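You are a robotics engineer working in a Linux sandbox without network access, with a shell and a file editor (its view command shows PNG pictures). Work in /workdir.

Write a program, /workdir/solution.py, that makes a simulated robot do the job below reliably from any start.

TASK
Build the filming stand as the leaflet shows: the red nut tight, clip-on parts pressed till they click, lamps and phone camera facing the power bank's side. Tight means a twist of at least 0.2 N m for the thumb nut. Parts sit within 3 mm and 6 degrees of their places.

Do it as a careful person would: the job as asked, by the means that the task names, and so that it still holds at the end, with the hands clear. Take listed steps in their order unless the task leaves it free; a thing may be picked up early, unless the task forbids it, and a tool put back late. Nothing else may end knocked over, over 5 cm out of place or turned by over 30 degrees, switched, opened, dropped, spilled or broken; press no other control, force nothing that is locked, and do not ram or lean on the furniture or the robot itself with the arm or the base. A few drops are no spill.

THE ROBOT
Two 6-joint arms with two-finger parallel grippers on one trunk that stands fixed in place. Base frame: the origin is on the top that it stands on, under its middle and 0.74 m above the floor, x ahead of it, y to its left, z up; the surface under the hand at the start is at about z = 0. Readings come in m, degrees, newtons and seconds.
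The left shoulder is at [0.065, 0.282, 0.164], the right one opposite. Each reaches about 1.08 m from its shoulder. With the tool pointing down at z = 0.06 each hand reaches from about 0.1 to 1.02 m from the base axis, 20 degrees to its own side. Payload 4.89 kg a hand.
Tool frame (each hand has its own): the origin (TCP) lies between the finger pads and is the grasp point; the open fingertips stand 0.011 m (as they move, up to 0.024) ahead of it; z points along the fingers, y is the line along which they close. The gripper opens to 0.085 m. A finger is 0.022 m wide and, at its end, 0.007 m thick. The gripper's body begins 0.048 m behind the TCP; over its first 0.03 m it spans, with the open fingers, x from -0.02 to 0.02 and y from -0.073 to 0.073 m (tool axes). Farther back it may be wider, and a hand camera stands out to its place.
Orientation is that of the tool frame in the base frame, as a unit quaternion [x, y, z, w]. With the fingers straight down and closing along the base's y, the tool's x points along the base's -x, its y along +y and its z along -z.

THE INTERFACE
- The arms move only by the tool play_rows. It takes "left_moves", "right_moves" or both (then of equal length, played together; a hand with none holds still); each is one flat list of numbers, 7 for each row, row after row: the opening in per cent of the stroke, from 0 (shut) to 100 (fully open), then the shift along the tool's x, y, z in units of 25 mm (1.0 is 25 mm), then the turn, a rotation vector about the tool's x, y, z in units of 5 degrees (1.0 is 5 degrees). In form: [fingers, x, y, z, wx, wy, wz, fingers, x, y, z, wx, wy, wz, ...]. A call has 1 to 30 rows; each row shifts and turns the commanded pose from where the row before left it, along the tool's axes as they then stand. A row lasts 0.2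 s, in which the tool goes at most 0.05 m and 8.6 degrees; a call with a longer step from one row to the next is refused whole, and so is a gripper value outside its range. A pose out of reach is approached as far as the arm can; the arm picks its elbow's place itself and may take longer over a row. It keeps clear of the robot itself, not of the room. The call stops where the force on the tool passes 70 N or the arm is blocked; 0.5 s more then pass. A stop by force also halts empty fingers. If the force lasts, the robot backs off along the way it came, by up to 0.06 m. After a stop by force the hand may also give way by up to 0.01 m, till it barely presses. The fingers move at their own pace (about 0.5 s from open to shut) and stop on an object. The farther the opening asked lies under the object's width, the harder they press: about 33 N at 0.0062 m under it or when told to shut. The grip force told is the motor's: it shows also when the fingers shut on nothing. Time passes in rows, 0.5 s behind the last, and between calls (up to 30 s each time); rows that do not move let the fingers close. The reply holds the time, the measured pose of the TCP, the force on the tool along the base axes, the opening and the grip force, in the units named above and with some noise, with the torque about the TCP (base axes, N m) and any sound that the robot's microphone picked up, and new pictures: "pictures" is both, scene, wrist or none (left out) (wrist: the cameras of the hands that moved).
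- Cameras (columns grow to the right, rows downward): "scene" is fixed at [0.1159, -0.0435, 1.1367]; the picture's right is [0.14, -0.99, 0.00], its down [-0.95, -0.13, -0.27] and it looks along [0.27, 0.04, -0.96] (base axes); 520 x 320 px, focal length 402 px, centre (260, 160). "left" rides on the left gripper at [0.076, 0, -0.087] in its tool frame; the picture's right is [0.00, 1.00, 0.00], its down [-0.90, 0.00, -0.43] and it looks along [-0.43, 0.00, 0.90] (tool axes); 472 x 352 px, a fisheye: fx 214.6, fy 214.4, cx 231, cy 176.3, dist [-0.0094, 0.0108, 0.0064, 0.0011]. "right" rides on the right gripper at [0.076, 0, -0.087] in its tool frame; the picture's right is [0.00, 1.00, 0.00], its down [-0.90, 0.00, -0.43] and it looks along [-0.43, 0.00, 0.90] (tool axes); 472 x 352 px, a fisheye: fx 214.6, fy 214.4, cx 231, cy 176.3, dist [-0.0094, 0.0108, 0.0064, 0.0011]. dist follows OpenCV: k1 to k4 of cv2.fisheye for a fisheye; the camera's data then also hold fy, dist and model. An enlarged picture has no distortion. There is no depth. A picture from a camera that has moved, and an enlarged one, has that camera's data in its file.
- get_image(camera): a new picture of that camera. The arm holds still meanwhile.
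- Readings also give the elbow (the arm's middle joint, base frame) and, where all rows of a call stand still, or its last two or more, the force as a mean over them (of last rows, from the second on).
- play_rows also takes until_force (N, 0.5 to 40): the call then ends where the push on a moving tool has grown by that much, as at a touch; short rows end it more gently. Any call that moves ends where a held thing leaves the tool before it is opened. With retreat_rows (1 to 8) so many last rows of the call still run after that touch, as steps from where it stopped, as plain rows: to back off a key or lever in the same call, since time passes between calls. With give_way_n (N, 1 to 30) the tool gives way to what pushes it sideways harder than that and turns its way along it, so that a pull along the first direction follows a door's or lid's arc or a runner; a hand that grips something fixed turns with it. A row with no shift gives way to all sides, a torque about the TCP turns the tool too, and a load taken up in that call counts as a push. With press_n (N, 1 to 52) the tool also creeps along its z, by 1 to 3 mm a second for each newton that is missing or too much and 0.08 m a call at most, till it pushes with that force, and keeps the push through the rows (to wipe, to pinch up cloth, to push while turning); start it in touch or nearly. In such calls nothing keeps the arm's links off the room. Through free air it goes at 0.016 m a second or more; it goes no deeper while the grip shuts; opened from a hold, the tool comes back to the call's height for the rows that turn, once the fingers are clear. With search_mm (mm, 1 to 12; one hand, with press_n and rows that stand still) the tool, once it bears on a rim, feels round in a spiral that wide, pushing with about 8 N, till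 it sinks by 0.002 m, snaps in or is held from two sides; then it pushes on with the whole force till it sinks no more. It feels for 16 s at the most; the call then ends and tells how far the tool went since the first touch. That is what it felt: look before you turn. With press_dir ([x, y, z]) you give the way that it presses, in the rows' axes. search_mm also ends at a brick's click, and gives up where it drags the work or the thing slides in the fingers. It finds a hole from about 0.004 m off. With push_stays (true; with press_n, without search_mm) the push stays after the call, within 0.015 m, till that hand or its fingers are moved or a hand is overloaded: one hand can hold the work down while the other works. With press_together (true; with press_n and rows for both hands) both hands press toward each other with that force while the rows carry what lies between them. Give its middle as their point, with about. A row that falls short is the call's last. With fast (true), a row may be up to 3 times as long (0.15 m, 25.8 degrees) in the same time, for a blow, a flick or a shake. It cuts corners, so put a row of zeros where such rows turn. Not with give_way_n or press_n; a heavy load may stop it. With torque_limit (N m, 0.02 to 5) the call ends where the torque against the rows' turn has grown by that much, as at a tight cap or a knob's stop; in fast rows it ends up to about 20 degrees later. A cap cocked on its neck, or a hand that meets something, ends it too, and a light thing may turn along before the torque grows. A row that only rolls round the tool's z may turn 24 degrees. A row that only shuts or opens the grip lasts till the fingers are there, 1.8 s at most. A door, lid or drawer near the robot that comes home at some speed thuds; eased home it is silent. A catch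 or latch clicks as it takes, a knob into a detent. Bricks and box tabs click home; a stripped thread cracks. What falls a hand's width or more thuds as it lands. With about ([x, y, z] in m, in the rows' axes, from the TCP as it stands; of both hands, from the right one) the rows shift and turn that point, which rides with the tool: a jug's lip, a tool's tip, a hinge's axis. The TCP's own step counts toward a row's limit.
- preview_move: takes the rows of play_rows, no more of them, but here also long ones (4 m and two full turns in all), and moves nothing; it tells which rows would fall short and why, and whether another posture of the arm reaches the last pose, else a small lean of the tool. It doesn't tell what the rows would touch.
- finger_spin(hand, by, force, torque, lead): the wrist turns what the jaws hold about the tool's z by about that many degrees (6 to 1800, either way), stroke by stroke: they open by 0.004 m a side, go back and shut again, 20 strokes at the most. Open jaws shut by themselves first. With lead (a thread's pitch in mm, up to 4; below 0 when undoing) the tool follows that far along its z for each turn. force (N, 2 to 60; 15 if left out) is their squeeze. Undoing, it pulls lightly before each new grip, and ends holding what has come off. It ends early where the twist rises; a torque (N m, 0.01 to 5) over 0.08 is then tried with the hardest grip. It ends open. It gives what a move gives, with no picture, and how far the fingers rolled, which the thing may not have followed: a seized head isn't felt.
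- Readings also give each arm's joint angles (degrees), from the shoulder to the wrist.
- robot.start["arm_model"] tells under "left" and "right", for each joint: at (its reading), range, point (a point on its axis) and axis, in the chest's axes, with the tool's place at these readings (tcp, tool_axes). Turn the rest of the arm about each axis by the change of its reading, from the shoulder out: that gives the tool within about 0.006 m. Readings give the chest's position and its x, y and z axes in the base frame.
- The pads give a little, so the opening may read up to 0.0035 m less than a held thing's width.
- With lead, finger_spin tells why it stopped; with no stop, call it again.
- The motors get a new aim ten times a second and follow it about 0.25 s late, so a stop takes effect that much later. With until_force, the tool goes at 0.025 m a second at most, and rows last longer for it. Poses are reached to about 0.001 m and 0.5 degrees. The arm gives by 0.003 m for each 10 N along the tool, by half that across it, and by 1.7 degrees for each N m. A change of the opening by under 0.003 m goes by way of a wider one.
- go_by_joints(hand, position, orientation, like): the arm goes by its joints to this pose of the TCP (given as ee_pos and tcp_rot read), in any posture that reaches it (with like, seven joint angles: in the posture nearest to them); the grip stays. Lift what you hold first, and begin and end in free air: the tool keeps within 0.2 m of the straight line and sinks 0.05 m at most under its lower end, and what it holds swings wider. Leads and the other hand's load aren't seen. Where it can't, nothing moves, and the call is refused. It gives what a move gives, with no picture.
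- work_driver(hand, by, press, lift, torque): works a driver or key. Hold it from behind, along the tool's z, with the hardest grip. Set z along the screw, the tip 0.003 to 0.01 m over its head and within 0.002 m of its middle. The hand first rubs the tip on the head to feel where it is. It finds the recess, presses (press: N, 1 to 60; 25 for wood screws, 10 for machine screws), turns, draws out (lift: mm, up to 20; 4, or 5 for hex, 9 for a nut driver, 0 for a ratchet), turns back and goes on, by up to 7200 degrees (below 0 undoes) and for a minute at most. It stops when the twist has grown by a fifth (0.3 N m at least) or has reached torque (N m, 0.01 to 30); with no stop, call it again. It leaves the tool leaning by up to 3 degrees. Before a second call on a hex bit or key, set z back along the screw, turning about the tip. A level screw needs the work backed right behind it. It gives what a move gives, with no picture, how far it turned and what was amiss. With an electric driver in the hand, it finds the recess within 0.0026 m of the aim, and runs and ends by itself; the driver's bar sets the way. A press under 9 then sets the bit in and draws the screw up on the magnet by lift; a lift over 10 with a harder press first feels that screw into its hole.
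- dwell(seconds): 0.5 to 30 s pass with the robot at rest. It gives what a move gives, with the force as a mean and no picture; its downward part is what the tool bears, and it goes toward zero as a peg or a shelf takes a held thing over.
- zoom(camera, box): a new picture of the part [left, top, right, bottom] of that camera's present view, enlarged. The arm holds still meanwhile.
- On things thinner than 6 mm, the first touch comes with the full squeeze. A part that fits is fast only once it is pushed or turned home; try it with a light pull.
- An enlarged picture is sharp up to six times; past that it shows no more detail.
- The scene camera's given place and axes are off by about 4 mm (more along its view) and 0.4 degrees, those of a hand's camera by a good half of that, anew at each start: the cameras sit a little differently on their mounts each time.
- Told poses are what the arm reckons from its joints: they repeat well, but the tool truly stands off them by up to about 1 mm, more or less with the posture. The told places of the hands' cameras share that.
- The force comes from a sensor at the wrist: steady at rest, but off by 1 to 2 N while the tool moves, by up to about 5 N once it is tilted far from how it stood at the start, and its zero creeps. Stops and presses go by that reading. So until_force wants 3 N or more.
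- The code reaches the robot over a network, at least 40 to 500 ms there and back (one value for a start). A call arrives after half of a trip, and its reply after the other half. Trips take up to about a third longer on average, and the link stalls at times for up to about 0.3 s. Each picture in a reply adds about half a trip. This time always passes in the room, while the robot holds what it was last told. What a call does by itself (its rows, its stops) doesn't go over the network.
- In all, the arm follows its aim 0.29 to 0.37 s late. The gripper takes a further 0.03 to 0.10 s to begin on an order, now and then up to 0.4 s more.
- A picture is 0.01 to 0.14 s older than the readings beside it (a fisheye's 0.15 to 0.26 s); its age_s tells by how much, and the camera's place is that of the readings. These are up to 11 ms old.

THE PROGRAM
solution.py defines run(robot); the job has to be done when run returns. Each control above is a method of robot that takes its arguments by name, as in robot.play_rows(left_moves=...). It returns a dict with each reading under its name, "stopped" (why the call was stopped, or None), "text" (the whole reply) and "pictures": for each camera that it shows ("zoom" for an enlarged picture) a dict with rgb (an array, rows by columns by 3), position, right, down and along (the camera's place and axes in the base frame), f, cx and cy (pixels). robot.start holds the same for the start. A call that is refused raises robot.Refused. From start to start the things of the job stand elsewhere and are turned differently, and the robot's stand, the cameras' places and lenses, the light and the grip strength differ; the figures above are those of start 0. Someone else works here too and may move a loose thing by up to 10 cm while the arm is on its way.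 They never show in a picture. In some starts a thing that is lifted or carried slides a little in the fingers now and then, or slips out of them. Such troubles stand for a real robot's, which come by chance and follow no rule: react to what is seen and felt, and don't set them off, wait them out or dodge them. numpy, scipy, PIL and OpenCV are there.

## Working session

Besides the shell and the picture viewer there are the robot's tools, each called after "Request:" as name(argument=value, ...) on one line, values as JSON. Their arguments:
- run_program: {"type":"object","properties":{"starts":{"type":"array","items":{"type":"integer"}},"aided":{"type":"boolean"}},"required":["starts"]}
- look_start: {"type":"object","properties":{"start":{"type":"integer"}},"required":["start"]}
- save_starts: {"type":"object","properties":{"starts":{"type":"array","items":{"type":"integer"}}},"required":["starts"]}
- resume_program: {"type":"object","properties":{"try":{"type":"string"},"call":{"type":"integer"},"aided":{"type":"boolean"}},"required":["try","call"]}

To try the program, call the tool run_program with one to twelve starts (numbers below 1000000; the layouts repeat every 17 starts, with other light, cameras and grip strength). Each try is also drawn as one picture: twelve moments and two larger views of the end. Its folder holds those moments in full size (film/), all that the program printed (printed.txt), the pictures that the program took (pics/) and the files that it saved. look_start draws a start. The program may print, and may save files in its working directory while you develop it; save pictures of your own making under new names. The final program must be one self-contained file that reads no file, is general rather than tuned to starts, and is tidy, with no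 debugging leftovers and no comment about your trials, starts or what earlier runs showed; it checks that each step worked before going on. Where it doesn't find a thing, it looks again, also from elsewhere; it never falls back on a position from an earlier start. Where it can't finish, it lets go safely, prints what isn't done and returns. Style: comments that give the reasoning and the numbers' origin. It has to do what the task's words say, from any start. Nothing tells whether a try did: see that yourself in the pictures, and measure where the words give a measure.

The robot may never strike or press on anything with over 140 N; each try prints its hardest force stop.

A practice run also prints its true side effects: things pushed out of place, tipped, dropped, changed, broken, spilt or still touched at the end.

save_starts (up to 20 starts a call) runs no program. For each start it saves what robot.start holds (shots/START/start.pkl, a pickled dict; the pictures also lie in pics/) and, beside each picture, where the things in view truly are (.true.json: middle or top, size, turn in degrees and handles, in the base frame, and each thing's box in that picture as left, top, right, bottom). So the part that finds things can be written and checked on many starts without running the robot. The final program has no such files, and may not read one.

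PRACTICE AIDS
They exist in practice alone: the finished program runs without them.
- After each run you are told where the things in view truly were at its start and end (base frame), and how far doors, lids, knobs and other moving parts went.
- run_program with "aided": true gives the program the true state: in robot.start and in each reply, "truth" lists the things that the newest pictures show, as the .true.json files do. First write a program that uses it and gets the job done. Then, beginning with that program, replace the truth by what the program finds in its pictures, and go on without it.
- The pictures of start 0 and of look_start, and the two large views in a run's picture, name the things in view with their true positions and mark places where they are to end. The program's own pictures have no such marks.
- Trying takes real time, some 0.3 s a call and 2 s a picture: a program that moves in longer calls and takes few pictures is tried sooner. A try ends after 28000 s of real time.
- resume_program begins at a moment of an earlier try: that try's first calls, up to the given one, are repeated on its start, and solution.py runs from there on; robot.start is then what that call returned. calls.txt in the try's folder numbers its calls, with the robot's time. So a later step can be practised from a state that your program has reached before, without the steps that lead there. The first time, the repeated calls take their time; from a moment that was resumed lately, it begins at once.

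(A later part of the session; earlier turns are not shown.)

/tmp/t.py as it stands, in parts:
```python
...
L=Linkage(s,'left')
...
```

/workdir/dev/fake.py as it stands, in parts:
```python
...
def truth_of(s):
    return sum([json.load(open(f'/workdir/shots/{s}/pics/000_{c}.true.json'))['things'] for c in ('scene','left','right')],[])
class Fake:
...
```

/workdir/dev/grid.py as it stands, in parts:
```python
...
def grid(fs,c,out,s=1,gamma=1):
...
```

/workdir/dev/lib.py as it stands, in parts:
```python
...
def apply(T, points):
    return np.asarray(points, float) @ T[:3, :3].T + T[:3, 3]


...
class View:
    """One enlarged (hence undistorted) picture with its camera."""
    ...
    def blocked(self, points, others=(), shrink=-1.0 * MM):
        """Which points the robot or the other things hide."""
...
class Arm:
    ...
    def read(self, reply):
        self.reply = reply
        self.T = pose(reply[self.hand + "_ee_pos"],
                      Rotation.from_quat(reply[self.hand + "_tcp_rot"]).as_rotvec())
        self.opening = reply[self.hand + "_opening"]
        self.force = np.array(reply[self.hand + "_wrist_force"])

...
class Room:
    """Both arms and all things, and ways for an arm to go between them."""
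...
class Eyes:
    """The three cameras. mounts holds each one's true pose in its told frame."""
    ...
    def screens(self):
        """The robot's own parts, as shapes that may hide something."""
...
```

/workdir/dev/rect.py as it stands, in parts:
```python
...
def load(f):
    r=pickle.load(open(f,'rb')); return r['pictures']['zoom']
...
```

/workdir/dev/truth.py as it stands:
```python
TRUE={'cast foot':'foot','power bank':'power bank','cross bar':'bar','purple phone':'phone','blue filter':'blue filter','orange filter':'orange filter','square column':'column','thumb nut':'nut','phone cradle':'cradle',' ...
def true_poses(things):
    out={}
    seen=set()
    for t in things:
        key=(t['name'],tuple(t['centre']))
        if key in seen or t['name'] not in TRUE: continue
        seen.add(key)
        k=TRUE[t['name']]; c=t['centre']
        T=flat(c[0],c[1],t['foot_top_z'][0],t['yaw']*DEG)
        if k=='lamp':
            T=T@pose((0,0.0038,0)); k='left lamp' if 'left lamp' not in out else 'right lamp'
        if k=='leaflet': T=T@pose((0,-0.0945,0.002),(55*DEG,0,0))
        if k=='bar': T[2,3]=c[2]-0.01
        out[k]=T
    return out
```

Request:
run_program(starts=[17,18,19,20,21,22,23,24,25], aided=true)

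```text
start 17: the program ran to its end; ended at 68 s after 51 calls; force stops 0; side effects: none; picture: runs/012_start17/film.png
truly, at the start (base frame, m): cast foot middle [0.326, 0.092, 0.02], turned -178.0 degrees; power bank middle [0.317, 0.432, 0.011], turned -46.0 degrees; cross bar middle [0.481, -0.046, 0.022], turned -94.0 degrees; purple phone middle [0.472, 0.379, 0.043], turned -93.0 degrees; blue filter middle [0.414, 0.425, 0.044], turned -93.0 degrees; orange filter middle [0.41, 0.343, 0.044], turned -93.0 degrees; square column middle [0.295, 0.258, 0.064], turned 81.0 degrees; thumb nut middle [0.235, -0.036, 0.006], turned 50.0 degrees; phone cradle middle [0.12, 0.237, 0.016], turned 71.0 degrees; video lamp middle [0.218, -0.382, 0.033], turned 37.0 degrees; video lamp middle [0.367, -0.06, 0.033], turned 48.0 degrees; microphone middle [0.355, -0.203, 0.038], turned 62.0 degrees; foam windshield middle [0.186, -0.279, 0.02], turned -81.0 degrees; leaflet middle [0.686, 0.161, 0.133], turned -92.0 degrees; slotted block middle [0.44, 0.345, 0.014], turned -93.0 degrees; bar rest middle [0.481, -0.046, 0.006], turned -94.0 degrees
truly, at the end (base frame, m): cast foot middle [0.326, 0.092, 0.02], turned -178.0 degrees; power bank middle [0.317, 0.432, 0.011], turned -46.0 degrees; cross bar middle [0.481, -0.046, 0.022], turned -94.0 degrees; purple phone middle [0.472, 0.379, 0.043], turned -93.0 degrees; blue filter middle [0.414, 0.425, 0.044], turned -93.0 degrees; orange filter middle [0.41, 0.343, 0.044], turned -93.0 degrees; square column middle [0.295, 0.258, 0.064], turned 81.0 degrees; thumb nut middle [0.235, -0.036, 0.006], turned 50.0 degrees; phone cradle middle [0.12, 0.237, 0.016], turned 71.0 degrees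; video lamp middle [0.218, -0.382, 0.033], turned 37.0 degrees; video lamp middle [0.367, -0.06, 0.033], turned 48.0 degrees; microphone middle [0.355, -0.203, 0.038], turned 62.0 degrees; foam windshield middle [0.186, -0.279, 0.02], turned -81.0 degrees; bar rest middle [0.481, -0.046, 0.006], turned -94.0 degrees; slotted block middle [0.44, 0.345, 0.014], turned -93.0 degrees; leaflet middle [0.686, 0.161, 0.133], turned -92.0 degrees
left [0, 100, -100]
right [0, 100, -100]

start 18: the program ran to its end; ended at 69 s after 51 calls; force stops 0; side effects: none; picture: runs/012_start18/film.png
truly, at the start (base frame, m): cast foot middle [0.221, -0.011, 0.02], turned -112.0 degrees; power bank middle [0.21, 0.339, 0.011], turned 176.0 degrees; cross bar middle [0.461, -0.032, 0.022], turned -92.0 degrees; purple phone middle [0.427, 0.343, 0.043], turned -86.0 degrees; blue filter middle [0.364, 0.382, 0.044], turned -86.0 degrees; orange filter middle [0.369, 0.3, 0.044], turned -86.0 degrees; square column middle [0.496, 0.276, 0.064], turned -154.0 degrees; thumb nut middle [0.545, -0.257, 0.006], turned 92.0 degrees; phone cradle middle [0.375, 0.111, 0.016], turned -132.0 degrees; video lamp middle [0.452, -0.428, 0.033], turned 26.0 degrees; video lamp middle [0.338, -0.382, 0.033], turned 169.0 degrees; microphone middle [0.277, -0.281, 0.038], turned 18.0 degrees; foam windshield middle [0.175, -0.327, 0.02], turned 98.0 degrees; leaflet middle [0.669, 0.025, 0.133], turned -90.0 degrees; bar rest middle [0.461, -0.032, 0.006], turned -92.0 degrees; slotted block middle [0.399, 0.306, 0.014], turned -86.0 degrees
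truly, at the end (base frame, m): cast foot middle [0.221, -0.011, 0.02], turned -112.0 degrees; power bank middle [0.21, 0.339, 0.011], turned 176.0 degrees; cross bar middle [0.461, -0.032, 0.022], turned -92.0 degrees; purple phone middle [0.427, 0.343, 0.043], turned -86.0 degrees; blue filter middle [0.364, 0.382, 0.044], turned -86.0 degrees; orange filter middle [0.369, 0.3, 0.044], turned -86.0 degrees; square column middle [0.496, 0.276, 0.064], turned -154.0 degrees; thumb nut middle [0.545, -0.257, 0.006], turned 92.0 degrees; phone cradle middle [0.375, 0.111, 0.016], turned -132.0 degrees; video lamp middle [0.452, -0.428, 0.033], turned 26.0 degrees; video lamp middle [0.338, -0.382, 0.033], turned 169.0 degrees; microphone middle [0.277, -0.281, 0.038], turned 18.0 degrees; foam windshield middle [0.175, -0.327, 0.02], turned 98.0 degrees; bar rest middle [0.461, -0.032, 0.006], turned -92.0 degrees; slotted block middle [0.399, 0.306, 0.014], turned -86.0 degrees
left [0, 100, -100]
right [0, 100, -100]

start 19: the program ran to its end; ended at 64 s after 51 calls; force stops 0; side effects: none; picture: runs/012_start19/film.png
truly, at the start (base frame, m): cast foot middle [0.346, -0.03, 0.02], turned 94.0 degrees; power bank middle [0.113, -0.029, 0.011], turned -70.0 degrees; cross bar middle [0.407, -0.187, 0.019], turned 179.0 degrees; purple phone middle [0.44, 0.282, 0.043], turned -94.0 degrees; blue filter middle [0.384, 0.329, 0.044], turned -94.0 degrees; orange filter middle [0.378, 0.247, 0.044], turned -94.0 degrees; square column middle [0.537, 0.242, 0.064], turned 165.0 degrees; thumb nut middle [0.191, 0.042, 0.006], turned -41.0 degrees; phone cradle middle [0.174, 0.299, 0.016], turned -150.0 degrees; video lamp middle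 [0.426, -0.329, 0.033], turned 18.0 degrees; video lamp middle [0.32, -0.503, 0.033], turned 137.0 degrees; microphone middle [0.145, -0.32, 0.038], turned 12.0 degrees; foam windshield middle [0.168, -0.229, 0.02], turned 53.0 degrees; leaflet middle [0.695, -0.117, 0.133], turned -86.0 degrees; slotted block middle [0.408, 0.249, 0.014], turned -94.0 degrees; bar rest middle [0.484, -0.088, 0.006], turned -91.0 degrees
truly, at the end (base frame, m): cast foot middle [0.346, -0.03, 0.02], turned 94.0 degrees; power bank middle [0.113, -0.029, 0.011], turned -70.0 degrees; cross bar middle [0.407, -0.187, 0.019], turned 179.0 degrees; purple phone middle [0.44, 0.282, 0.043], turned -94.0 degrees; blue filter middle [0.384, 0.329, 0.044], turned -94.0 degrees; orange filter middle [0.378, 0.247, 0.044], turned -94.0 degrees; square column middle [0.537, 0.242, 0.064], turned 165.0 degrees; thumb nut middle [0.191, 0.042, 0.006], turned -41.0 degrees; phone cradle middle [0.174, 0.299, 0.016], turned -150.0 degrees; video lamp middle [0.426, -0.329, 0.033], turned 18.0 degrees; video lamp middle [0.32, -0.503, 0.033], turned 137.0 degrees; microphone middle [0.145, -0.32, 0.038], turned 12.0 degrees; foam windshield middle [0.168, -0.229, 0.02], turned 53.0 degrees; bar rest middle [0.484, -0.088, 0.006], turned -91.0 degrees; leaflet middle [0.695, -0.117, 0.133], turned -86.0 degrees; slotted block middle [0.408, 0.249, 0.014], turned -94.0 degrees
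left [0, 100, -100]
right [0, 100, -100]

start 20: the program ran to its end; ended at 65 s after 51 calls; force stops 0; side effects: none; picture: runs/012_start20/film.png
truly, at the start (base frame, m): cast foot middle [0.229, -0.072, 0.02], turned 83.0 degrees; power bank middle [0.214, 0.311, 0.011], turned -8.0 degrees; cross bar middle [0.432, -0.139, 0.018], turned 71.0 degrees; purple phone middle [0.406, 0.297, 0.043], turned -91.0 degrees; blue filter middle [0.347, 0.341, 0.044], turned -91.0 degrees; orange filter middle [0.345, 0.259, 0.044], turned -91.0 degrees; square column middle [0.493, 0.218, 0.064], turned 4.0 degrees; thumb nut middle [0.305, -0.395, 0.006], turned -154.0 degrees; phone cradle middle [0.264, 0.091, 0.016], turned -168.0 degrees; video lamp middle [0.17, -0.279, 0.033], turned -57.0 degrees; video lamp middle [0.43, -0.365, 0.033], turned -35.0 degrees; microphone middle [0.32, -0.304, 0.038], turned -81.0 degrees; foam windshield middle [0.496, -0.388, 0.02], turned -8.0 degrees; leaflet middle [0.684, -0.047, 0.133], turned -95.0 degrees; bar rest middle [0.483, -0.157, 0.006], turned -86.0 degrees; slotted block middle [0.375, 0.262, 0.014], turned -91.0 degrees
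truly, at the end (base frame, m): cast foot middle [0.229, -0.072, 0.02], turned 83.0 degrees; power bank middle [0.214, 0.311, 0.011], turned -8.0 degrees; cross bar middle [0.432, -0.139, 0.018], turned 71.0 degrees; purple phone middle [0.406, 0.297, 0.043], turned -91.0 degrees; blue filter middle [0.347, 0.341, 0.044], turned -91.0 degrees; orange filter middle [0.345, 0.259, 0.044], turned -91.0 degrees; square column middle [0.493, 0.218, 0.064], turned 4.0 degrees; thumb nut middle [0.305, -0.395, 0.006], turned -154.0 degrees; phone cradle middle [0.264, 0.091, 0.016], turned -168.0 degrees; video lamp middle [0.17, -0.279, 0.033], turned -57.0 degrees; video lamp middle [0.43, -0.365, 0.033], turned -35.0 degrees; microphone middle [0.32, -0.304, 0.038], turned -81.0 degrees; foam windshield middle [0.496, -0.388, 0.02], turned -8.0 degrees; bar rest middle [0.483, -0.157, 0.006], turned -86.0 degrees; slotted block middle [0.375, 0.262, 0.014], turned -91.0 degrees
left [0, 100, -100]
right [0, 100, -100]

start 21: the program ran to its end; ended at 67 s after 51 calls; force stops 0; side effects: none; picture: runs/012_start21/film.png
truly, at the start (base frame, m): cast foot middle [0.332, -0.026, 0.02], turned -126.0 degrees; power bank middle [0.246, 0.202, 0.011], turned -135.0 degrees; cross bar middle [0.55, 0.123, 0.016], turned -89.0 degrees; purple phone middle [0.447, 0.367, 0.043], turned -82.0 degrees; blue filter middle [0.382, 0.402, 0.044], turned -82.0 degrees; orange filter middle [0.393, 0.321, 0.044], turned -82.0 degrees; square column middle [0.26, 0.308, 0.064], turned -108.0 degrees; thumb nut middle [0.171, 0.087, 0.006], turned 142.0 degrees; phone cradle middle [0.184, 0.475, 0.016], turned -55.0 degrees; video lamp middle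 [0.145, -0.043, 0.033], turned 84.0 degrees; video lamp middle [0.312, -0.226, 0.033], turned -15.0 degrees; microphone middle [0.409, -0.223, 0.038], turned 103.0 degrees; foam windshield middle [0.545, -0.238, 0.02], turned -2.0 degrees; leaflet middle [0.714, 0.033, 0.133], turned -88.0 degrees; slotted block middle [0.422, 0.329, 0.014], turned -82.0 degrees; bar rest middle [0.49, -0.007, 0.006], turned -90.0 degrees
truly, at the end (base frame, m): cast foot middle [0.332, -0.026, 0.02], turned -126.0 degrees; power bank middle [0.246, 0.202, 0.011], turned -135.0 degrees; cross bar middle [0.55, 0.123, 0.016], turned -89.0 degrees; purple phone middle [0.447, 0.367, 0.043], turned -82.0 degrees; blue filter middle [0.382, 0.402, 0.044], turned -82.0 degrees; orange filter middle [0.393, 0.321, 0.044], turned -82.0 degrees; square column middle [0.26, 0.308, 0.064], turned -108.0 degrees; thumb nut middle [0.171, 0.087, 0.006], turned 142.0 degrees; phone cradle middle [0.184, 0.475, 0.016], turned -55.0 degrees; video lamp middle [0.145, -0.043, 0.033], turned 84.0 degrees; video lamp middle [0.312, -0.226, 0.033], turned -15.0 degrees; microphone middle [0.409, -0.223, 0.038], turned 103.0 degrees; foam windshield middle [0.545, -0.238, 0.02], turned -2.0 degrees; bar rest middle [0.49, -0.007, 0.006], turned -90.0 degrees; leaflet middle [0.714, 0.033, 0.133], turned -88.0 degrees; slotted block middle [0.422, 0.329, 0.014], turned -82.0 degrees
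left [0, 100, -100]
right [0, 100, -100]

start 22: the program ran to its end; ended at 63 s after 51 calls; force stops 0; side effects: none; picture: runs/012_start22/film.png
truly, at the start (base frame, m): cast foot middle [0.349, 0.03, 0.02], turned -99.0 degrees; power bank middle [0.301, 0.171, 0.011], turned -178.0 degrees; cross bar middle [0.503, -0.117, 0.022], turned -100.0 degrees; purple phone middle [0.453, 0.332, 0.043], turned -89.0 degrees; blue filter middle [0.393, 0.374, 0.044], turned -89.0 degrees; orange filter middle [0.394, 0.292, 0.044], turned -89.0 degrees; square column middle [0.545, 0.317, 0.064], turned -172.0 degrees; thumb nut middle [0.329, -0.111, 0.006], turned 137.0 degrees; phone cradle middle [0.322, 0.26, 0.016], turned 102.0 degrees; video lamp middle [0.316, -0.301, 0.033], turned -157.0 degrees; video lamp middle [0.218, -0.415, 0.033], turned -66.0 degrees; microphone middle [0.41, -0.258, 0.038], turned -112.0 degrees; foam windshield middle [0.367, -0.197, 0.02], turned 121.0 degrees; bar rest middle [0.503, -0.117, 0.006], turned -100.0 degrees; leaflet middle [0.684, 0.019, 0.133], turned -93.0 degrees; slotted block middle [0.424, 0.296, 0.014], turned -89.0 degrees
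truly, at the end (base frame, m): cast foot middle [0.349, 0.03, 0.02], turned -99.0 degrees; power bank middle [0.301, 0.171, 0.011], turned -178.0 degrees; cross bar middle [0.503, -0.117, 0.022], turned -100.0 degrees; purple phone middle [0.453, 0.332, 0.043], turned -89.0 degrees; blue filter middle [0.393, 0.374, 0.044], turned -89.0 degrees; orange filter middle [0.394, 0.292, 0.044], turned -89.0 degrees; square column middle [0.545, 0.317, 0.064], turned -172.0 degrees; thumb nut middle [0.329, -0.111, 0.006], turned 137.0 degrees; phone cradle middle [0.322, 0.26, 0.016], turned 102.0 degrees; video lamp middle [0.316, -0.301, 0.033], turned -157.0 degrees; video lamp middle [0.218, -0.415, 0.033], turned -66.0 degrees; microphone middle [0.41, -0.258, 0.038], turned -112.0 degrees; foam windshield middle [0.367, -0.197, 0.02], turned 121.0 degrees; bar rest middle [0.503, -0.117, 0.006], turned -100.0 degrees; leaflet middle [0.684, 0.019, 0.133], turned -93.0 degrees; slotted block middle [0.424, 0.296, 0.014], turned -89.0 degrees
left [0, 100, -100]
right [0, 100, -100]

start 23: the program ran to its end; ended at 73 s after 51 calls; force stops 0; side effects: none; picture: runs/012_start23/film.png
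truly, at the start (base frame, m): cast foot middle [0.301, -0.086, 0.02], turned -85.0 degrees; power bank middle [0.127, -0.05, 0.011], turned 161.0 degrees; cross bar middle [0.44, -0.165, 0.022], turned -89.0 degrees; purple phone middle [0.375, 0.304, 0.043], turned -93.0 degrees; blue filter middle [0.317, 0.35, 0.044], turned -93.0 degrees; orange filter middle [0.313, 0.268, 0.044], turned -93.0 degrees; square column middle [0.48, 0.303, 0.064], turned 177.0 degrees; thumb nut middle [0.261, -0.28, 0.006], turned -140.0 degrees; phone cradle middle [0.121, 0.122, 0.016], turned -8.0 degrees; video lamp middle [0.181, -0.38, 0.033], turned 136.0 degrees; video lamp middle [0.298, -0.355, 0.033], turned 78.0 degrees; microphone middle [0.131, -0.185, 0.038], turned -58.0 degrees; foam windshield middle [0.14, -0.132, 0.02], turned 84.0 degrees; leaflet middle [0.632, 0.053, 0.133], turned -91.0 degrees; slotted block middle [0.343, 0.271, 0.014], turned -93.0 degrees; bar rest middle [0.44, -0.165, 0.006], turned -89.0 degrees
truly, at the end (base frame, m): cast foot middle [0.301, -0.086, 0.02], turned -85.0 degrees; power bank middle [0.127, -0.05, 0.011], turned 161.0 degrees; cross bar middle [0.44, -0.165, 0.022], turned -89.0 degrees; purple phone middle [0.375, 0.304, 0.043], turned -93.0 degrees; blue filter middle [0.317, 0.35, 0.044], turned -93.0 degrees; orange filter middle [0.313, 0.268, 0.044], turned -93.0 degrees; square column middle [0.48, 0.303, 0.064], turned 177.0 degrees; thumb nut middle [0.261, -0.28, 0.006], turned -140.0 degrees; phone cradle middle [0.121, 0.122, 0.016], turned -8.0 degrees; video lamp middle [0.181, -0.38, 0.033], turned 136.0 degrees; video lamp middle [0.298, -0.355, 0.033], turned 78.0 degrees; microphone middle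 [0.131, -0.185, 0.038], turned -58.0 degrees; foam windshield middle [0.14, -0.132, 0.02], turned 84.0 degrees; bar rest middle [0.44, -0.165, 0.006], turned -89.0 degrees; leaflet middle [0.632, 0.053, 0.133], turned -91.0 degrees; slotted block middle [0.343, 0.271, 0.014], turned -93.0 degrees
left [0, 100, -100]
right [0, 100, -100]

start 24: the program ran to its end; ended at 70 s after 51 calls; force stops 0; side effects: none; picture: runs/012_start24/film.png
truly, at the start (base frame, m): cast foot middle [0.219, -0.051, 0.02], turned 163.0 degrees; power bank middle [0.287, 0.246, 0.011], turned 76.0 degrees; cross bar middle [0.486, -0.085, 0.022], turned -90.0 degrees; purple phone middle [0.432, 0.258, 0.043], turned -90.0 degrees; blue filter middle [0.372, 0.301, 0.044], turned -90.0 degrees; orange filter middle [0.372, 0.219, 0.044], turned -90.0 degrees; square column middle [0.59, 0.105, 0.064], turned -48.0 degrees; thumb nut middle [0.372, -0.256, 0.006], turned -18.0 degrees; phone cradle middle [0.086, 0.205, 0.016], turned -131.0 degrees; video lamp middle [0.275, -0.45, 0.033], turned -31.0 degrees; video lamp middle [0.258, -0.225, 0.033], turned 43.0 degrees; microphone middle [0.371, -0.074, 0.038], turned 30.0 degrees; foam windshield middle [0.381, -0.157, 0.02], turned 148.0 degrees; leaflet middle [0.666, -0.159, 0.133], turned -97.0 degrees; bar rest middle [0.486, -0.085, 0.006], turned -90.0 degrees; slotted block middle [0.402, 0.223, 0.014], turned -90.0 degrees
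truly, at the end (base frame, m): cast foot middle [0.219, -0.051, 0.02], turned 163.0 degrees; power bank middle [0.287, 0.246, 0.011], turned 76.0 degrees; cross bar middle [0.486, -0.085, 0.022], turned -90.0 degrees; purple phone middle [0.432, 0.258, 0.043], turned -90.0 degrees; blue filter middle [0.372, 0.301, 0.044], turned -90.0 degrees; orange filter middle [0.372, 0.219, 0.044], turned -90.0 degrees; square column middle [0.59, 0.105, 0.064], turned -48.0 degrees; thumb nut middle [0.372, -0.256, 0.006], turned -18.0 degrees; phone cradle middle [0.086, 0.205, 0.016], turned -131.0 degrees; video lamp middle [0.275, -0.45, 0.033], turned -31.0 degrees; video lamp middle [0.258, -0.225, 0.033], turned 43.0 degrees; microphone middle [0.371, -0.074, 0.038], turned 30.0 degrees; foam windshield middle [0.381, -0.157, 0.02], turned 148.0 degrees; bar rest middle [0.486, -0.085, 0.006], turned -90.0 degrees; slotted block middle [0.402, 0.223, 0.014], turned -90.0 degrees
left [0, 100, -100]
right [0, 100, -100]

start 25: the program ran to its end; ended at 65 s after 51 calls; force stops 0; side effects: none; picture: runs/012_start25/film.png
truly, at the start (base frame, m): cast foot middle [0.35, 0.049, 0.02], turned -81.0 degrees; power bank middle [0.122, 0.09, 0.011], turned -151.0 degrees; cross bar middle [0.506, -0.01, 0.022], turned -91.0 degrees; purple phone middle [0.443, 0.402, 0.043], turned -72.0 degrees; blue filter middle [0.373, 0.424, 0.044], turned -72.0 degrees; orange filter middle [0.398, 0.346, 0.044], turned -72.0 degrees; square column middle [0.488, 0.262, 0.074], turned 106.0 degrees; thumb nut middle [0.366, -0.376, 0.006], turned -26.0 degrees; phone cradle middle [0.27, 0.364, 0.016], turned 147.0 degrees; video lamp middle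 [0.299, -0.326, 0.033], turned -141.0 degrees; video lamp middle [0.512, -0.306, 0.033], turned 8.0 degrees; microphone middle [0.391, -0.163, 0.038], turned -1.0 degrees; foam windshield middle [0.232, -0.105, 0.02], turned 99.0 degrees; bar rest middle [0.506, -0.01, 0.006], turned -91.0 degrees; leaflet middle [0.688, 0.112, 0.133], turned -85.0 degrees; slotted block middle [0.425, 0.359, 0.014], turned -72.0 degrees
truly, at the end (base frame, m): cast foot middle [0.35, 0.049, 0.02], turned -81.0 degrees; power bank middle [0.122, 0.09, 0.011], turned -151.0 degrees; cross bar middle [0.506, -0.01, 0.022], turned -91.0 degrees; purple phone middle [0.443, 0.402, 0.043], turned -72.0 degrees; blue filter middle [0.373, 0.424, 0.044], turned -72.0 degrees; orange filter middle [0.398, 0.346, 0.044], turned -72.0 degrees; square column middle [0.488, 0.262, 0.074], turned 106.0 degrees; phone cradle middle [0.27, 0.364, 0.016], turned 147.0 degrees; video lamp middle [0.299, -0.326, 0.033], turned -141.0 degrees; video lamp middle [0.512, -0.306, 0.033], turned 8.0 degrees; microphone middle [0.391, -0.163, 0.038], turned -1.0 degrees; foam windshield middle [0.232, -0.105, 0.02], turned 99.0 degrees; bar rest middle [0.506, -0.01, 0.006], turned -91.0 degrees; leaflet middle [0.688, 0.112, 0.133], turned -85.0 degrees; slotted block middle [0.425, 0.359, 0.014], turned -72.0 degrees
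left [0, 100, -100]
right [0, 100, -100]
```

Request:
run_program(starts=[26,27,28,29,30,31,32,33], aided=true)

```text
start 26: the program ran to its end; ended at 89 s after 52 calls; force stops 0; side effects: none; picture: runs/013_start26/film.png
truly, at the start (base frame, m): cast foot middle [0.327, -0.038, 0.02], turned -154.0 degrees; power bank middle [0.632, 0.239, 0.011], turned -155.0 degrees; cross bar middle [0.493, -0.062, 0.022], turned -95.0 degrees; purple phone middle [0.437, 0.261, 0.043], turned -90.0 degrees; blue filter middle [0.377, 0.304, 0.044], turned -90.0 degrees; orange filter middle [0.377, 0.222, 0.044], turned -90.0 degrees; square column middle [0.188, 0.244, 0.064], turned -77.0 degrees; thumb nut middle [0.275, -0.284, 0.006], turned -179.0 degrees; phone cradle middle [0.201, 0.39, 0.016], turned 98.0 degrees; video lamp middle [0.352, -0.198, 0.033], turned 162.0 degrees; video lamp middle [0.507, -0.336, 0.033], turned -42.0 degrees; microphone middle [0.403, -0.34, 0.038], turned 2.0 degrees; foam windshield middle [0.168, -0.011, 0.02], turned -4.0 degrees; leaflet middle [0.678, -0.116, 0.133], turned -86.0 degrees; bar rest middle [0.493, -0.062, 0.006], turned -95.0 degrees; slotted block middle [0.407, 0.226, 0.014], turned -90.0 degrees
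truly, at the end (base frame, m): cast foot middle [0.327, -0.038, 0.02], turned -154.0 degrees; power bank middle [0.632, 0.239, 0.011], turned -155.0 degrees; cross bar middle [0.493, -0.062, 0.022], turned -95.0 degrees; purple phone middle [0.437, 0.261, 0.043], turned -90.0 degrees; blue filter middle [0.377, 0.304, 0.044], turned -90.0 degrees; orange filter middle [0.377, 0.222, 0.044], turned -90.0 degrees; square column middle [0.188, 0.244, 0.064], turned -77.0 degrees; thumb nut middle [0.275, -0.284, 0.006], turned -179.0 degrees; phone cradle middle [0.201, 0.39, 0.016], turned 98.0 degrees; video lamp middle [0.352, -0.198, 0.033], turned 162.0 degrees; video lamp middle [0.507, -0.336, 0.033], turned -42.0 degrees; microphone middle [0.403, -0.34, 0.038], turned 2.0 degrees; foam windshield middle [0.168, -0.011, 0.02], turned -4.0 degrees; bar rest middle [0.493, -0.062, 0.006], turned -95.0 degrees; slotted block middle [0.407, 0.226, 0.014], turned -90.0 degrees; leaflet middle [0.678, -0.116, 0.133], turned -86.0 degrees
left [0, 100, -100]
right [0, 100, -100]

start 27: the program ran to its end; ended at 73 s after 51 calls; force stops 0; side effects: none; picture: runs/013_start27/film.png
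truly, at the start (base frame, m): cast foot middle [0.223, -0.002, 0.02], turned -39.0 degrees; power bank middle [0.275, 0.489, 0.011], turned 52.0 degrees; cross bar middle [0.479, 0.016, 0.022], turned -87.0 degrees; purple phone middle [0.438, 0.366, 0.043], turned -94.0 degrees; blue filter middle [0.381, 0.413, 0.044], turned -94.0 degrees; orange filter middle [0.375, 0.331, 0.044], turned -94.0 degrees; square column middle [0.384, 0.056, 0.064], turned -47.0 degrees; thumb nut middle [0.466, -0.221, 0.006], turned 13.0 degrees; phone cradle middle [0.172, 0.307, 0.016], turned 2.0 degrees; video lamp middle [0.172, -0.199, 0.033], turned 106.0 degrees; video lamp middle [0.303, -0.229, 0.033], turned 52.0 degrees; foam windshield middle [0.458, -0.307, 0.02], turned 101.0 degrees; leaflet middle [0.678, -0.014, 0.133], turned -78.0 degrees; bar rest middle [0.479, 0.016, 0.006], turned -87.0 degrees; slotted block middle [0.405, 0.333, 0.014], turned -94.0 degrees
truly, at the end (base frame, m): cast foot middle [0.223, -0.002, 0.02], turned -39.0 degrees; power bank middle [0.275, 0.489, 0.011], turned 52.0 degrees; cross bar middle [0.479, 0.016, 0.022], turned -87.0 degrees; purple phone middle [0.438, 0.366, 0.043], turned -94.0 degrees; blue filter middle [0.381, 0.413, 0.044], turned -94.0 degrees; orange filter middle [0.375, 0.331, 0.044], turned -94.0 degrees; square column middle [0.384, 0.056, 0.064], turned -47.0 degrees; thumb nut middle [0.466, -0.221, 0.006], turned 13.0 degrees; phone cradle middle [0.172, 0.307, 0.016], turned 2.0 degrees; video lamp middle [0.172, -0.199, 0.033], turned 106.0 degrees; video lamp middle [0.303, -0.229, 0.033], turned 52.0 degrees; microphone middle [0.125, -0.33, 0.038], turned -82.0 degrees; foam windshield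 middle [0.458, -0.307, 0.02], turned 101.0 degrees; bar rest middle [0.479, 0.016, 0.006], turned -87.0 degrees
left [0, 100, -100]
right [0, 100, -100]

start 28: the program ran to its end; ended at 65 s after 51 calls; force stops 0; side effects: none; picture: runs/013_start28/film.png
truly, at the start (base frame, m): cast foot middle [0.294, -0.017, 0.02], turned 1.0 degrees; power bank middle [0.117, 0.285, 0.011], turned 43.0 degrees; cross bar middle [0.543, -0.213, 0.018], turned -90.0 degrees; purple phone middle [0.526, 0.177, 0.043], turned -104.0 degrees; blue filter middle [0.479, 0.233, 0.044], turned -104.0 degrees; orange filter middle [0.458, 0.154, 0.044], turned -104.0 degrees; square column middle [0.363, 0.088, 0.064], turned 88.0 degrees; thumb nut middle [0.367, -0.135, 0.006], turned 59.0 degrees; phone cradle middle [0.25, 0.121, 0.016], turned -140.0 degrees; video lamp middle [0.375, -0.198, 0.033], turned -16.0 degrees; video lamp middle [0.101, -0.258, 0.033], turned -29.0 degrees; microphone middle [0.232, -0.362, 0.038], turned 44.0 degrees; foam windshield middle [0.404, -0.361, 0.02], turned 24.0 degrees; slotted block middle [0.488, 0.15, 0.014], turned -104.0 degrees; leaflet middle [0.696, -0.111, 0.133], turned -89.0 degrees; bar rest middle [0.496, -0.101, 0.006], turned -91.0 degrees
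truly, at the end (base frame, m): cast foot middle [0.294, -0.017, 0.02], turned 1.0 degrees; power bank middle [0.117, 0.285, 0.011], turned 43.0 degrees; cross bar middle [0.543, -0.213, 0.018], turned -90.0 degrees; purple phone middle [0.526, 0.177, 0.043], turned -104.0 degrees; blue filter middle [0.479, 0.233, 0.044], turned -104.0 degrees; orange filter middle [0.458, 0.154, 0.044], turned -104.0 degrees; square column middle [0.363, 0.088, 0.064], turned 88.0 degrees; thumb nut middle [0.367, -0.135, 0.006], turned 59.0 degrees; phone cradle middle [0.25, 0.121, 0.016], turned -140.0 degrees; video lamp middle [0.375, -0.198, 0.033], turned -16.0 degrees; video lamp middle [0.101, -0.258, 0.033], turned -29.0 degrees; microphone middle [0.232, -0.362, 0.038], turned 44.0 degrees; foam windshield middle [0.404, -0.361, 0.02], turned 24.0 degrees; bar rest middle [0.496, -0.101, 0.006], turned -91.0 degrees; slotted block middle [0.488, 0.15, 0.014], turned -104.0 degrees; leaflet middle [0.696, -0.111, 0.133], turned -89.0 degrees
left [0, 100, -100]
right [0, 100, -100]

start 29: the program ran to its end; ended at 70 s after 51 calls; force stops 0; side effects: fs column is still touched; picture: runs/013_start29/film.png
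truly, at the start (base frame, m): cast foot middle [0.221, 0.056, 0.02], turned -174.0 degrees; power bank middle [0.184, 0.256, 0.011], turned 11.0 degrees; cross bar middle [0.505, -0.032, 0.02], turned -84.0 degrees; purple phone middle [0.396, 0.32, 0.043], turned -89.0 degrees; blue filter middle [0.335, 0.362, 0.044], turned -89.0 degrees; orange filter middle [0.336, 0.28, 0.044], turned -89.0 degrees; square column middle [0.161, 0.346, 0.064], turned -147.0 degrees; thumb nut middle [0.092, -0.06, 0.006], turned -56.0 degrees; phone cradle middle [0.382, 0.098, 0.016], turned 164.0 degrees; video lamp middle [0.493, -0.438, 0.033], turned 82.0 degrees; video lamp middle [0.193, -0.27, 0.033], turned 48.0 degrees; microphone middle [0.313, -0.235, 0.038], turned -151.0 degrees; foam windshield middle [0.158, -0.129, 0.02], turned 13.0 degrees; leaflet middle [0.669, -0.019, 0.133], turned -92.0 degrees; bar rest middle [0.462, -0.046, 0.006], turned -87.0 degrees; slotted block middle [0.366, 0.285, 0.014], turned -89.0 degrees
truly, at the end (base frame, m): cast foot middle [0.221, 0.056, 0.02], turned -174.0 degrees; power bank middle [0.184, 0.256, 0.011], turned 11.0 degrees; cross bar middle [0.505, -0.032, 0.02], turned -84.0 degrees; purple phone middle [0.396, 0.32, 0.043], turned -89.0 degrees; blue filter middle [0.335, 0.362, 0.044], turned -89.0 degrees; orange filter middle [0.336, 0.28, 0.044], turned -89.0 degrees; square column middle [0.167, 0.35, 0.065], turned -147.0 degrees; thumb nut middle [0.092, -0.06, 0.006], turned -56.0 degrees; phone cradle middle [0.382, 0.098, 0.016], turned 164.0 degrees; video lamp middle [0.493, -0.438, 0.033], turned 82.0 degrees; video lamp middle [0.193, -0.27, 0.033], turned 48.0 degrees; microphone middle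 [0.313, -0.235, 0.038], turned -151.0 degrees; foam windshield middle [0.158, -0.129, 0.02], turned 13.0 degrees; bar rest middle [0.462, -0.046, 0.006], turned -87.0 degrees; slotted block middle [0.366, 0.285, 0.014], turned -89.0 degrees
left [0, 100, -100]
right [0, 100, -100]

start 30: the program ran to its end; ended at 90 s after 53 calls; force stops 0; side effects: none; picture: runs/013_start30/film.png
truly, at the start (base frame, m): cast foot middle [0.151, 0.159, 0.02], turned 76.0 degrees; power bank middle [0.549, 0.224, 0.011], turned 140.0 degrees; cross bar middle [0.534, -0.095, 0.022], turned -95.0 degrees; purple phone middle [0.365, 0.198, 0.043], turned -97.0 degrees; blue filter middle [0.31, 0.248, 0.044], turned -97.0 degrees; orange filter middle [0.301, 0.166, 0.044], turned -97.0 degrees; square column middle [0.431, 0.383, 0.064], turned 100.0 degrees; thumb nut middle [0.389, 0.008, 0.006], turned 91.0 degrees; phone cradle middle [0.358, -0.063, 0.016], turned -20.0 degrees; video lamp middle [0.4, -0.319, 0.033], turned 11.0 degrees; video lamp middle [0.253, -0.089, 0.033], turned 71.0 degrees; microphone middle [0.449, -0.217, 0.038], turned -159.0 degrees; foam windshield middle [0.263, -0.167, 0.02], turned 72.0 degrees; bar rest middle [0.501, -0.081, 0.006], turned -87.0 degrees; leaflet middle [0.707, -0.051, 0.133], turned -89.0 degrees; slotted block middle [0.331, 0.167, 0.014], turned -97.0 degrees
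truly, at the end (base frame, m): cast foot middle [0.151, 0.159, 0.02], turned 76.0 degrees; power bank middle [0.549, 0.224, 0.011], turned 140.0 degrees; cross bar middle [0.534, -0.095, 0.022], turned -95.0 degrees; purple phone middle [0.365, 0.198, 0.043], turned -97.0 degrees; blue filter middle [0.31, 0.248, 0.044], turned -97.0 degrees; orange filter middle [0.301, 0.166, 0.044], turned -97.0 degrees; square column middle [0.431, 0.383, 0.064], turned 100.0 degrees; thumb nut middle [0.389, 0.008, 0.006], turned 91.0 degrees; phone cradle middle [0.358, -0.063, 0.016], turned -20.0 degrees; video lamp middle [0.4, -0.319, 0.033], turned 11.0 degrees; video lamp middle [0.253, -0.089, 0.033], turned 71.0 degrees; microphone middle [0.449, -0.217, 0.038], turned -159.0 degrees; foam windshield middle [0.263, -0.167, 0.02], turned 72.0 degrees; slotted block middle [0.331, 0.167, 0.014], turned -97.0 degrees
left [0, 100, -100]
right [0, 100, -100]

start 31: the program ran to its end; ended at 70 s after 51 calls; force stops 0; side effects: none; picture: runs/013_start31/film.png
truly, at the start (base frame, m): cast foot middle [0.346, 0.119, 0.02], turned -81.0 degrees; power bank middle [0.495, 0.441, 0.011], turned -164.0 degrees; cross bar middle [0.517, 0.126, 0.022], turned -88.0 degrees; purple phone middle [0.378, 0.448, 0.043], turned -92.0 degrees; blue filter middle [0.319, 0.493, 0.044], turned -92.0 degrees; orange filter middle [0.317, 0.411, 0.044], turned -92.0 degrees; square column middle [0.291, -0.024, 0.064], turned -24.0 degrees; thumb nut middle [0.226, 0.052, 0.006], turned -36.0 degrees; phone cradle middle [0.175, 0.187, 0.016], turned 33.0 degrees; video lamp middle [0.211, -0.078, 0.033], turned -48.0 degrees; video lamp middle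 [0.299, -0.136, 0.033], turned -4.0 degrees; microphone middle [0.223, -0.201, 0.038], turned 171.0 degrees; foam windshield middle [0.186, -0.315, 0.02], turned 20.0 degrees; leaflet middle [0.691, 0.04, 0.133], turned -97.0 degrees; slotted block middle [0.347, 0.414, 0.014], turned -92.0 degrees; bar rest middle [0.506, 0.04, 0.006], turned -88.0 degrees
truly, at the end (base frame, m): cast foot middle [0.346, 0.119, 0.02], turned -81.0 degrees; power bank middle [0.495, 0.441, 0.011], turned -164.0 degrees; cross bar middle [0.517, 0.126, 0.022], turned -88.0 degrees; purple phone middle [0.378, 0.448, 0.043], turned -92.0 degrees; blue filter middle [0.319, 0.493, 0.044], turned -92.0 degrees; orange filter middle [0.317, 0.411, 0.044], turned -92.0 degrees; square column middle [0.291, -0.024, 0.064], turned -24.0 degrees; thumb nut middle [0.226, 0.052, 0.006], turned -36.0 degrees; phone cradle middle [0.175, 0.187, 0.016], turned 33.0 degrees; video lamp middle [0.211, -0.078, 0.033], turned -48.0 degrees; video lamp middle [0.299, -0.136, 0.033], turned -4.0 degrees; microphone middle [0.223, -0.201, 0.038], turned 171.0 degrees; foam windshield middle [0.186, -0.315, 0.02], turned 20.0 degrees; bar rest middle [0.506, 0.04, 0.006], turned -88.0 degrees; leaflet middle [0.691, 0.04, 0.133], turned -97.0 degrees; slotted block middle [0.347, 0.414, 0.014], turned -92.0 degrees
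left [0, 100, -100]
right [0, 100, -100]

start 32: the program ran to its end; ended at 64 s after 51 calls; force stops 0; side effects: none; picture: runs/013_start32/film.png
truly, at the start (base frame, m): cast foot middle [0.231, 0.085, 0.02], turned 83.0 degrees; power bank middle [0.324, 0.336, 0.011], turned 94.0 degrees; cross bar middle [0.564, -0.091, 0.019], turned -89.0 degrees; purple phone middle [0.463, 0.362, 0.043], turned -88.0 degrees; blue filter middle [0.401, 0.403, 0.044], turned -88.0 degrees; orange filter middle [0.404, 0.321, 0.044], turned -88.0 degrees; square column middle [0.216, 0.367, 0.064], turned -48.0 degrees; thumb nut middle [0.348, -0.114, 0.006], turned 161.0 degrees; phone cradle middle [0.309, 0.477, 0.016], turned -129.0 degrees; video lamp middle [0.45, -0.212, 0.033], turned -97.0 degrees; video lamp middle [0.217, -0.122, 0.033], turned -170.0 degrees; microphone middle [0.328, -0.205, 0.038], turned 96.0 degrees; foam windshield middle [0.51, -0.384, 0.02], turned -106.0 degrees; leaflet middle [0.719, -0.021, 0.133], turned -88.0 degrees; slotted block middle [0.434, 0.326, 0.014], turned -88.0 degrees; bar rest middle [0.561, 0.054, 0.006], turned -89.0 degrees
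truly, at the end (base frame, m): cast foot middle [0.231, 0.085, 0.02], turned 83.0 degrees; power bank middle [0.324, 0.336, 0.011], turned 94.0 degrees; cross bar middle [0.564, -0.091, 0.019], turned -89.0 degrees; purple phone middle [0.463, 0.362, 0.043], turned -88.0 degrees; blue filter middle [0.401, 0.403, 0.044], turned -88.0 degrees; orange filter middle [0.404, 0.321, 0.044], turned -88.0 degrees; square column middle [0.216, 0.367, 0.064], turned -48.0 degrees; thumb nut middle [0.348, -0.114, 0.006], turned 161.0 degrees; phone cradle middle [0.309, 0.477, 0.016], turned -129.0 degrees; video lamp middle [0.45, -0.212, 0.033], turned -97.0 degrees; video lamp middle [0.217, -0.122, 0.033], turned -170.0 degrees; microphone middle [0.328, -0.205, 0.038], turned 96.0 degrees; foam windshield middle [0.51, -0.384, 0.02], turned -106.0 degrees; bar rest middle [0.561, 0.054, 0.006], turned -89.0 degrees; slotted block middle [0.434, 0.326, 0.014], turned -88.0 degrees
left [0, 100, -100]
right [0, 100, -100]

start 33: the program ran to its end; ended at 84 s after 51 calls; force stops 0; side effects: none; picture: runs/013_start33/film.png
truly, at the start (base frame, m): cast foot middle [0.28, 0.038, 0.02], turned 93.0 degrees; power bank middle [0.139, 0.077, 0.011], turned 98.0 degrees; cross bar middle [0.485, -0.163, 0.02], turned -78.0 degrees; purple phone middle [0.399, 0.314, 0.043], turned -81.0 degrees; blue filter middle [0.333, 0.347, 0.044], turned -81.0 degrees; orange filter middle [0.346, 0.266, 0.044], turned -81.0 degrees; square column middle [0.187, 0.389, 0.064], turned 25.0 degrees; thumb nut middle [0.408, -0.395, 0.006], turned 161.0 degrees; phone cradle middle [0.196, 0.267, 0.016], turned -36.0 degrees; video lamp middle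 [0.204, -0.227, 0.033], turned -126.0 degrees; video lamp middle [0.242, -0.112, 0.033], turned -86.0 degrees; microphone middle [0.291, -0.215, 0.038], turned 4.0 degrees; leaflet middle [0.662, -0.021, 0.133], turned -91.0 degrees; bar rest middle [0.496, -0.035, 0.006], turned -95.0 degrees; slotted block middle [0.375, 0.275, 0.014], turned -81.0 degrees
truly, at the end (base frame, m): cast foot middle [0.28, 0.038, 0.02], turned 93.0 degrees; power bank middle [0.139, 0.077, 0.011], turned 98.0 degrees; cross bar middle [0.485, -0.163, 0.02], turned -78.0 degrees; purple phone middle [0.399, 0.314, 0.043], turned -81.0 degrees; blue filter middle [0.333, 0.347, 0.044], turned -81.0 degrees; orange filter middle [0.346, 0.266, 0.044], turned -81.0 degrees; square column middle [0.187, 0.389, 0.064], turned 25.0 degrees; thumb nut middle [0.408, -0.395, 0.006], turned 161.0 degrees; phone cradle middle [0.196, 0.267, 0.016], turned -36.0 degrees; video lamp middle [0.204, -0.227, 0.033], turned -126.0 degrees; video lamp middle [0.242, -0.112, 0.033], turned -86.0 degrees; microphone middle [0.291, -0.215, 0.038], turned 4.0 degrees; foam windshield middle [0.062, -0.271, 0.02], turned 68.0 degrees; bar rest middle [0.496, -0.035, 0.006], turned -95.0 degrees; slotted block middle [0.375, 0.275, 0.014], turned -81.0 degrees; leaflet middle [0.662, -0.021, 0.133], turned -91.0 degrees
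left [0, 100, -100]
right [0, 100, -100]
```

```bash
cd /workdir
ls runs/013_start29/film; tail -8 runs/013_start29/calls.txt | cut -c1-200; python3 - <<'E'
import pickle
d=pickle.load(open('/workdir/runs/013_start29/survey.pkl','rb'))
for v in d['views']: print(v['spot'],v['camera'],v['arms']['left']['left_joint angles'],v['arms']['left']['left_ee_pos']) if v['spot']=='cal' else 0
E
```

```text
00_0s.png
01_5s.png
02_11s.png
03_17s.png
04_25s.png
05_30s.png
06_43s.png
07_51s.png
08_56s.png
09_61s.png
10_68s.png
11_70s.png
44 55.7 s zoom
45 55.9 s preview_move
46 60.8 s play_rows
47 60.9 s zoom
48 61.2 s preview_move
49 68.0 s play_rows
50 69.6 s play_rows
51 69.8 s zoom
cal left [42.3, -9.0, 0.0, 121.4, 112.0, 89.9, 42.7] [0.2611, 0.0557, 0.1914]
cal left [42.6, -18.8, 0.0, 128.9, 110.5, 90.0, 142.3] [0.2135, 0.0963, 0.1902]
cal left [51.0, -6.5, 0.0, 119.7, 113.0, 90.0, -48.6] [0.2151, 0.0161, 0.1897]
cal right [-20.0, -10.3, 0.0, 84.2, 73.9, 89.7, -48.8] [0.483, 0.4303, 0.449]
cal right [-20.0, -10.3, 0.0, 84.2, 73.9, 89.7, -48.8] [0.483, 0.4303, 0.449]
cal right [-20.0, -10.3, 0.0, 84.2, 73.9, 89.7, -48.8] [0.483, 0.4303, 0.449]
```

View /workdir/runs/013_start29/film.png

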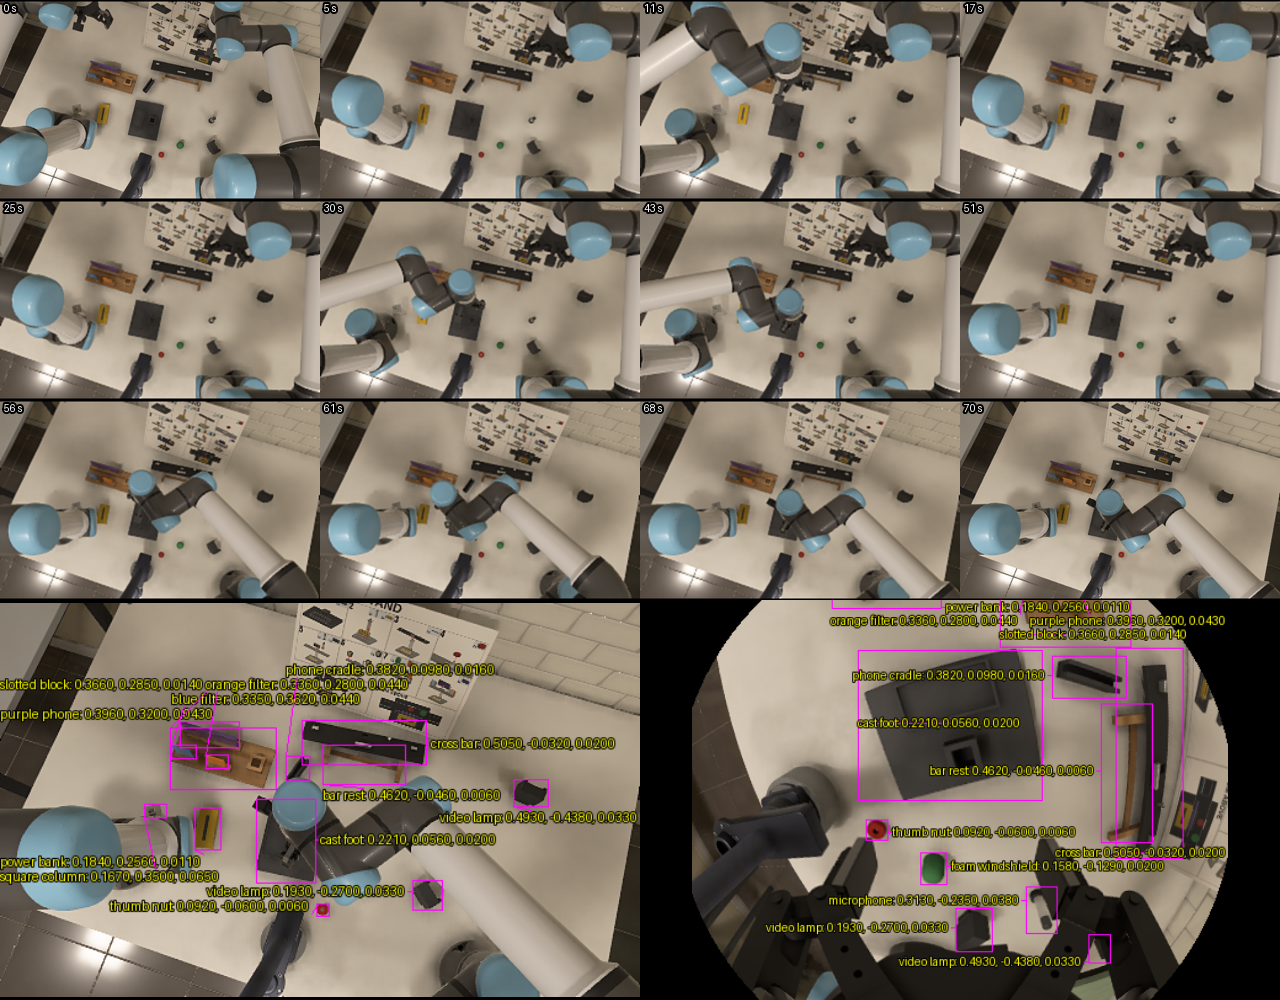

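```bash
cd /workdir && cat > dev/data.py <<'E'
"""Offline access to the survey data."""
import pickle, glob, numpy as np, importlib, sys
sys.path.insert(0,'/workdir/dev')
import fake
def load(s,L):
    d=pickle.load(open(glob.glob(f'/workdir/runs/01[23]_start{s}/survey.pkl')[0],'rb'))
    robot=fake.Fake(s%17,L); robot.start=d['start']
    room=L.Room(robot); eyes=L.Eyes(room); views=[]
    for v in d['views']:
        for h,a in room.arms.items(): a.read(v['arms'][h])
        T=v['told']
        w=L.View(dict(rgb=v['rgb'],position=T[:3,3],right=T[:3,0],down=T[:3,1],along=T[:3,2],f=v['f'],cx=v['centre'][0]+.5,cy=v['centre'][1]+.5),v['camera'],eyes.mounts,eyes.screens())
        w.spot=v['spot']; w.arms=v['arms']; views.append(w)
    ns=dict(vars(L)); exec(open('/workdir/dev/truth.py').read(),ns)
    truth=ns['true_poses'](d['start']['truth']+fake.truth_of(s%17)[:0])
    for n,T in ns['true_poses'](fake.truth_of(s%17)).items(): truth.setdefault(n,T)
    return room,eyes,views,truth
E
cd dev && python3 - <<'E'
import lib as L, data, dbg, grid, numpy as np, json, cv2
room,eyes,views,truth=data.load(29,L)
print(room.arms['left'].linkage.base)
ims=[]
for v in views:
    if v.spot in (0,2,3):
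        im=(255*(v.rgb/255.)**0.6).astype('uint8')
        yy,xx=np.mgrid[:472,:472]
        d=np.stack([(xx-v.centre[0])/v.f,(yy-v.centre[1])/v.f,np.ones_like(xx)],-1).reshape(-1,3)
        m=v.blocked(L.apply(v.T,d*0.9)).reshape(472,472).astype('uint8')
        e=cv2.morphologyEx(m,cv2.MORPH_GRADIENT,np.ones((2,2),'uint8'))>0
        im[e]=(255,0,0); ims.append(im)
grid.grid([ims[i] for i in (0,1,4,6,10,12)],3,'/tmp/g.png')
E
```

```text
[0.06   0.4202 0.164 ]
```

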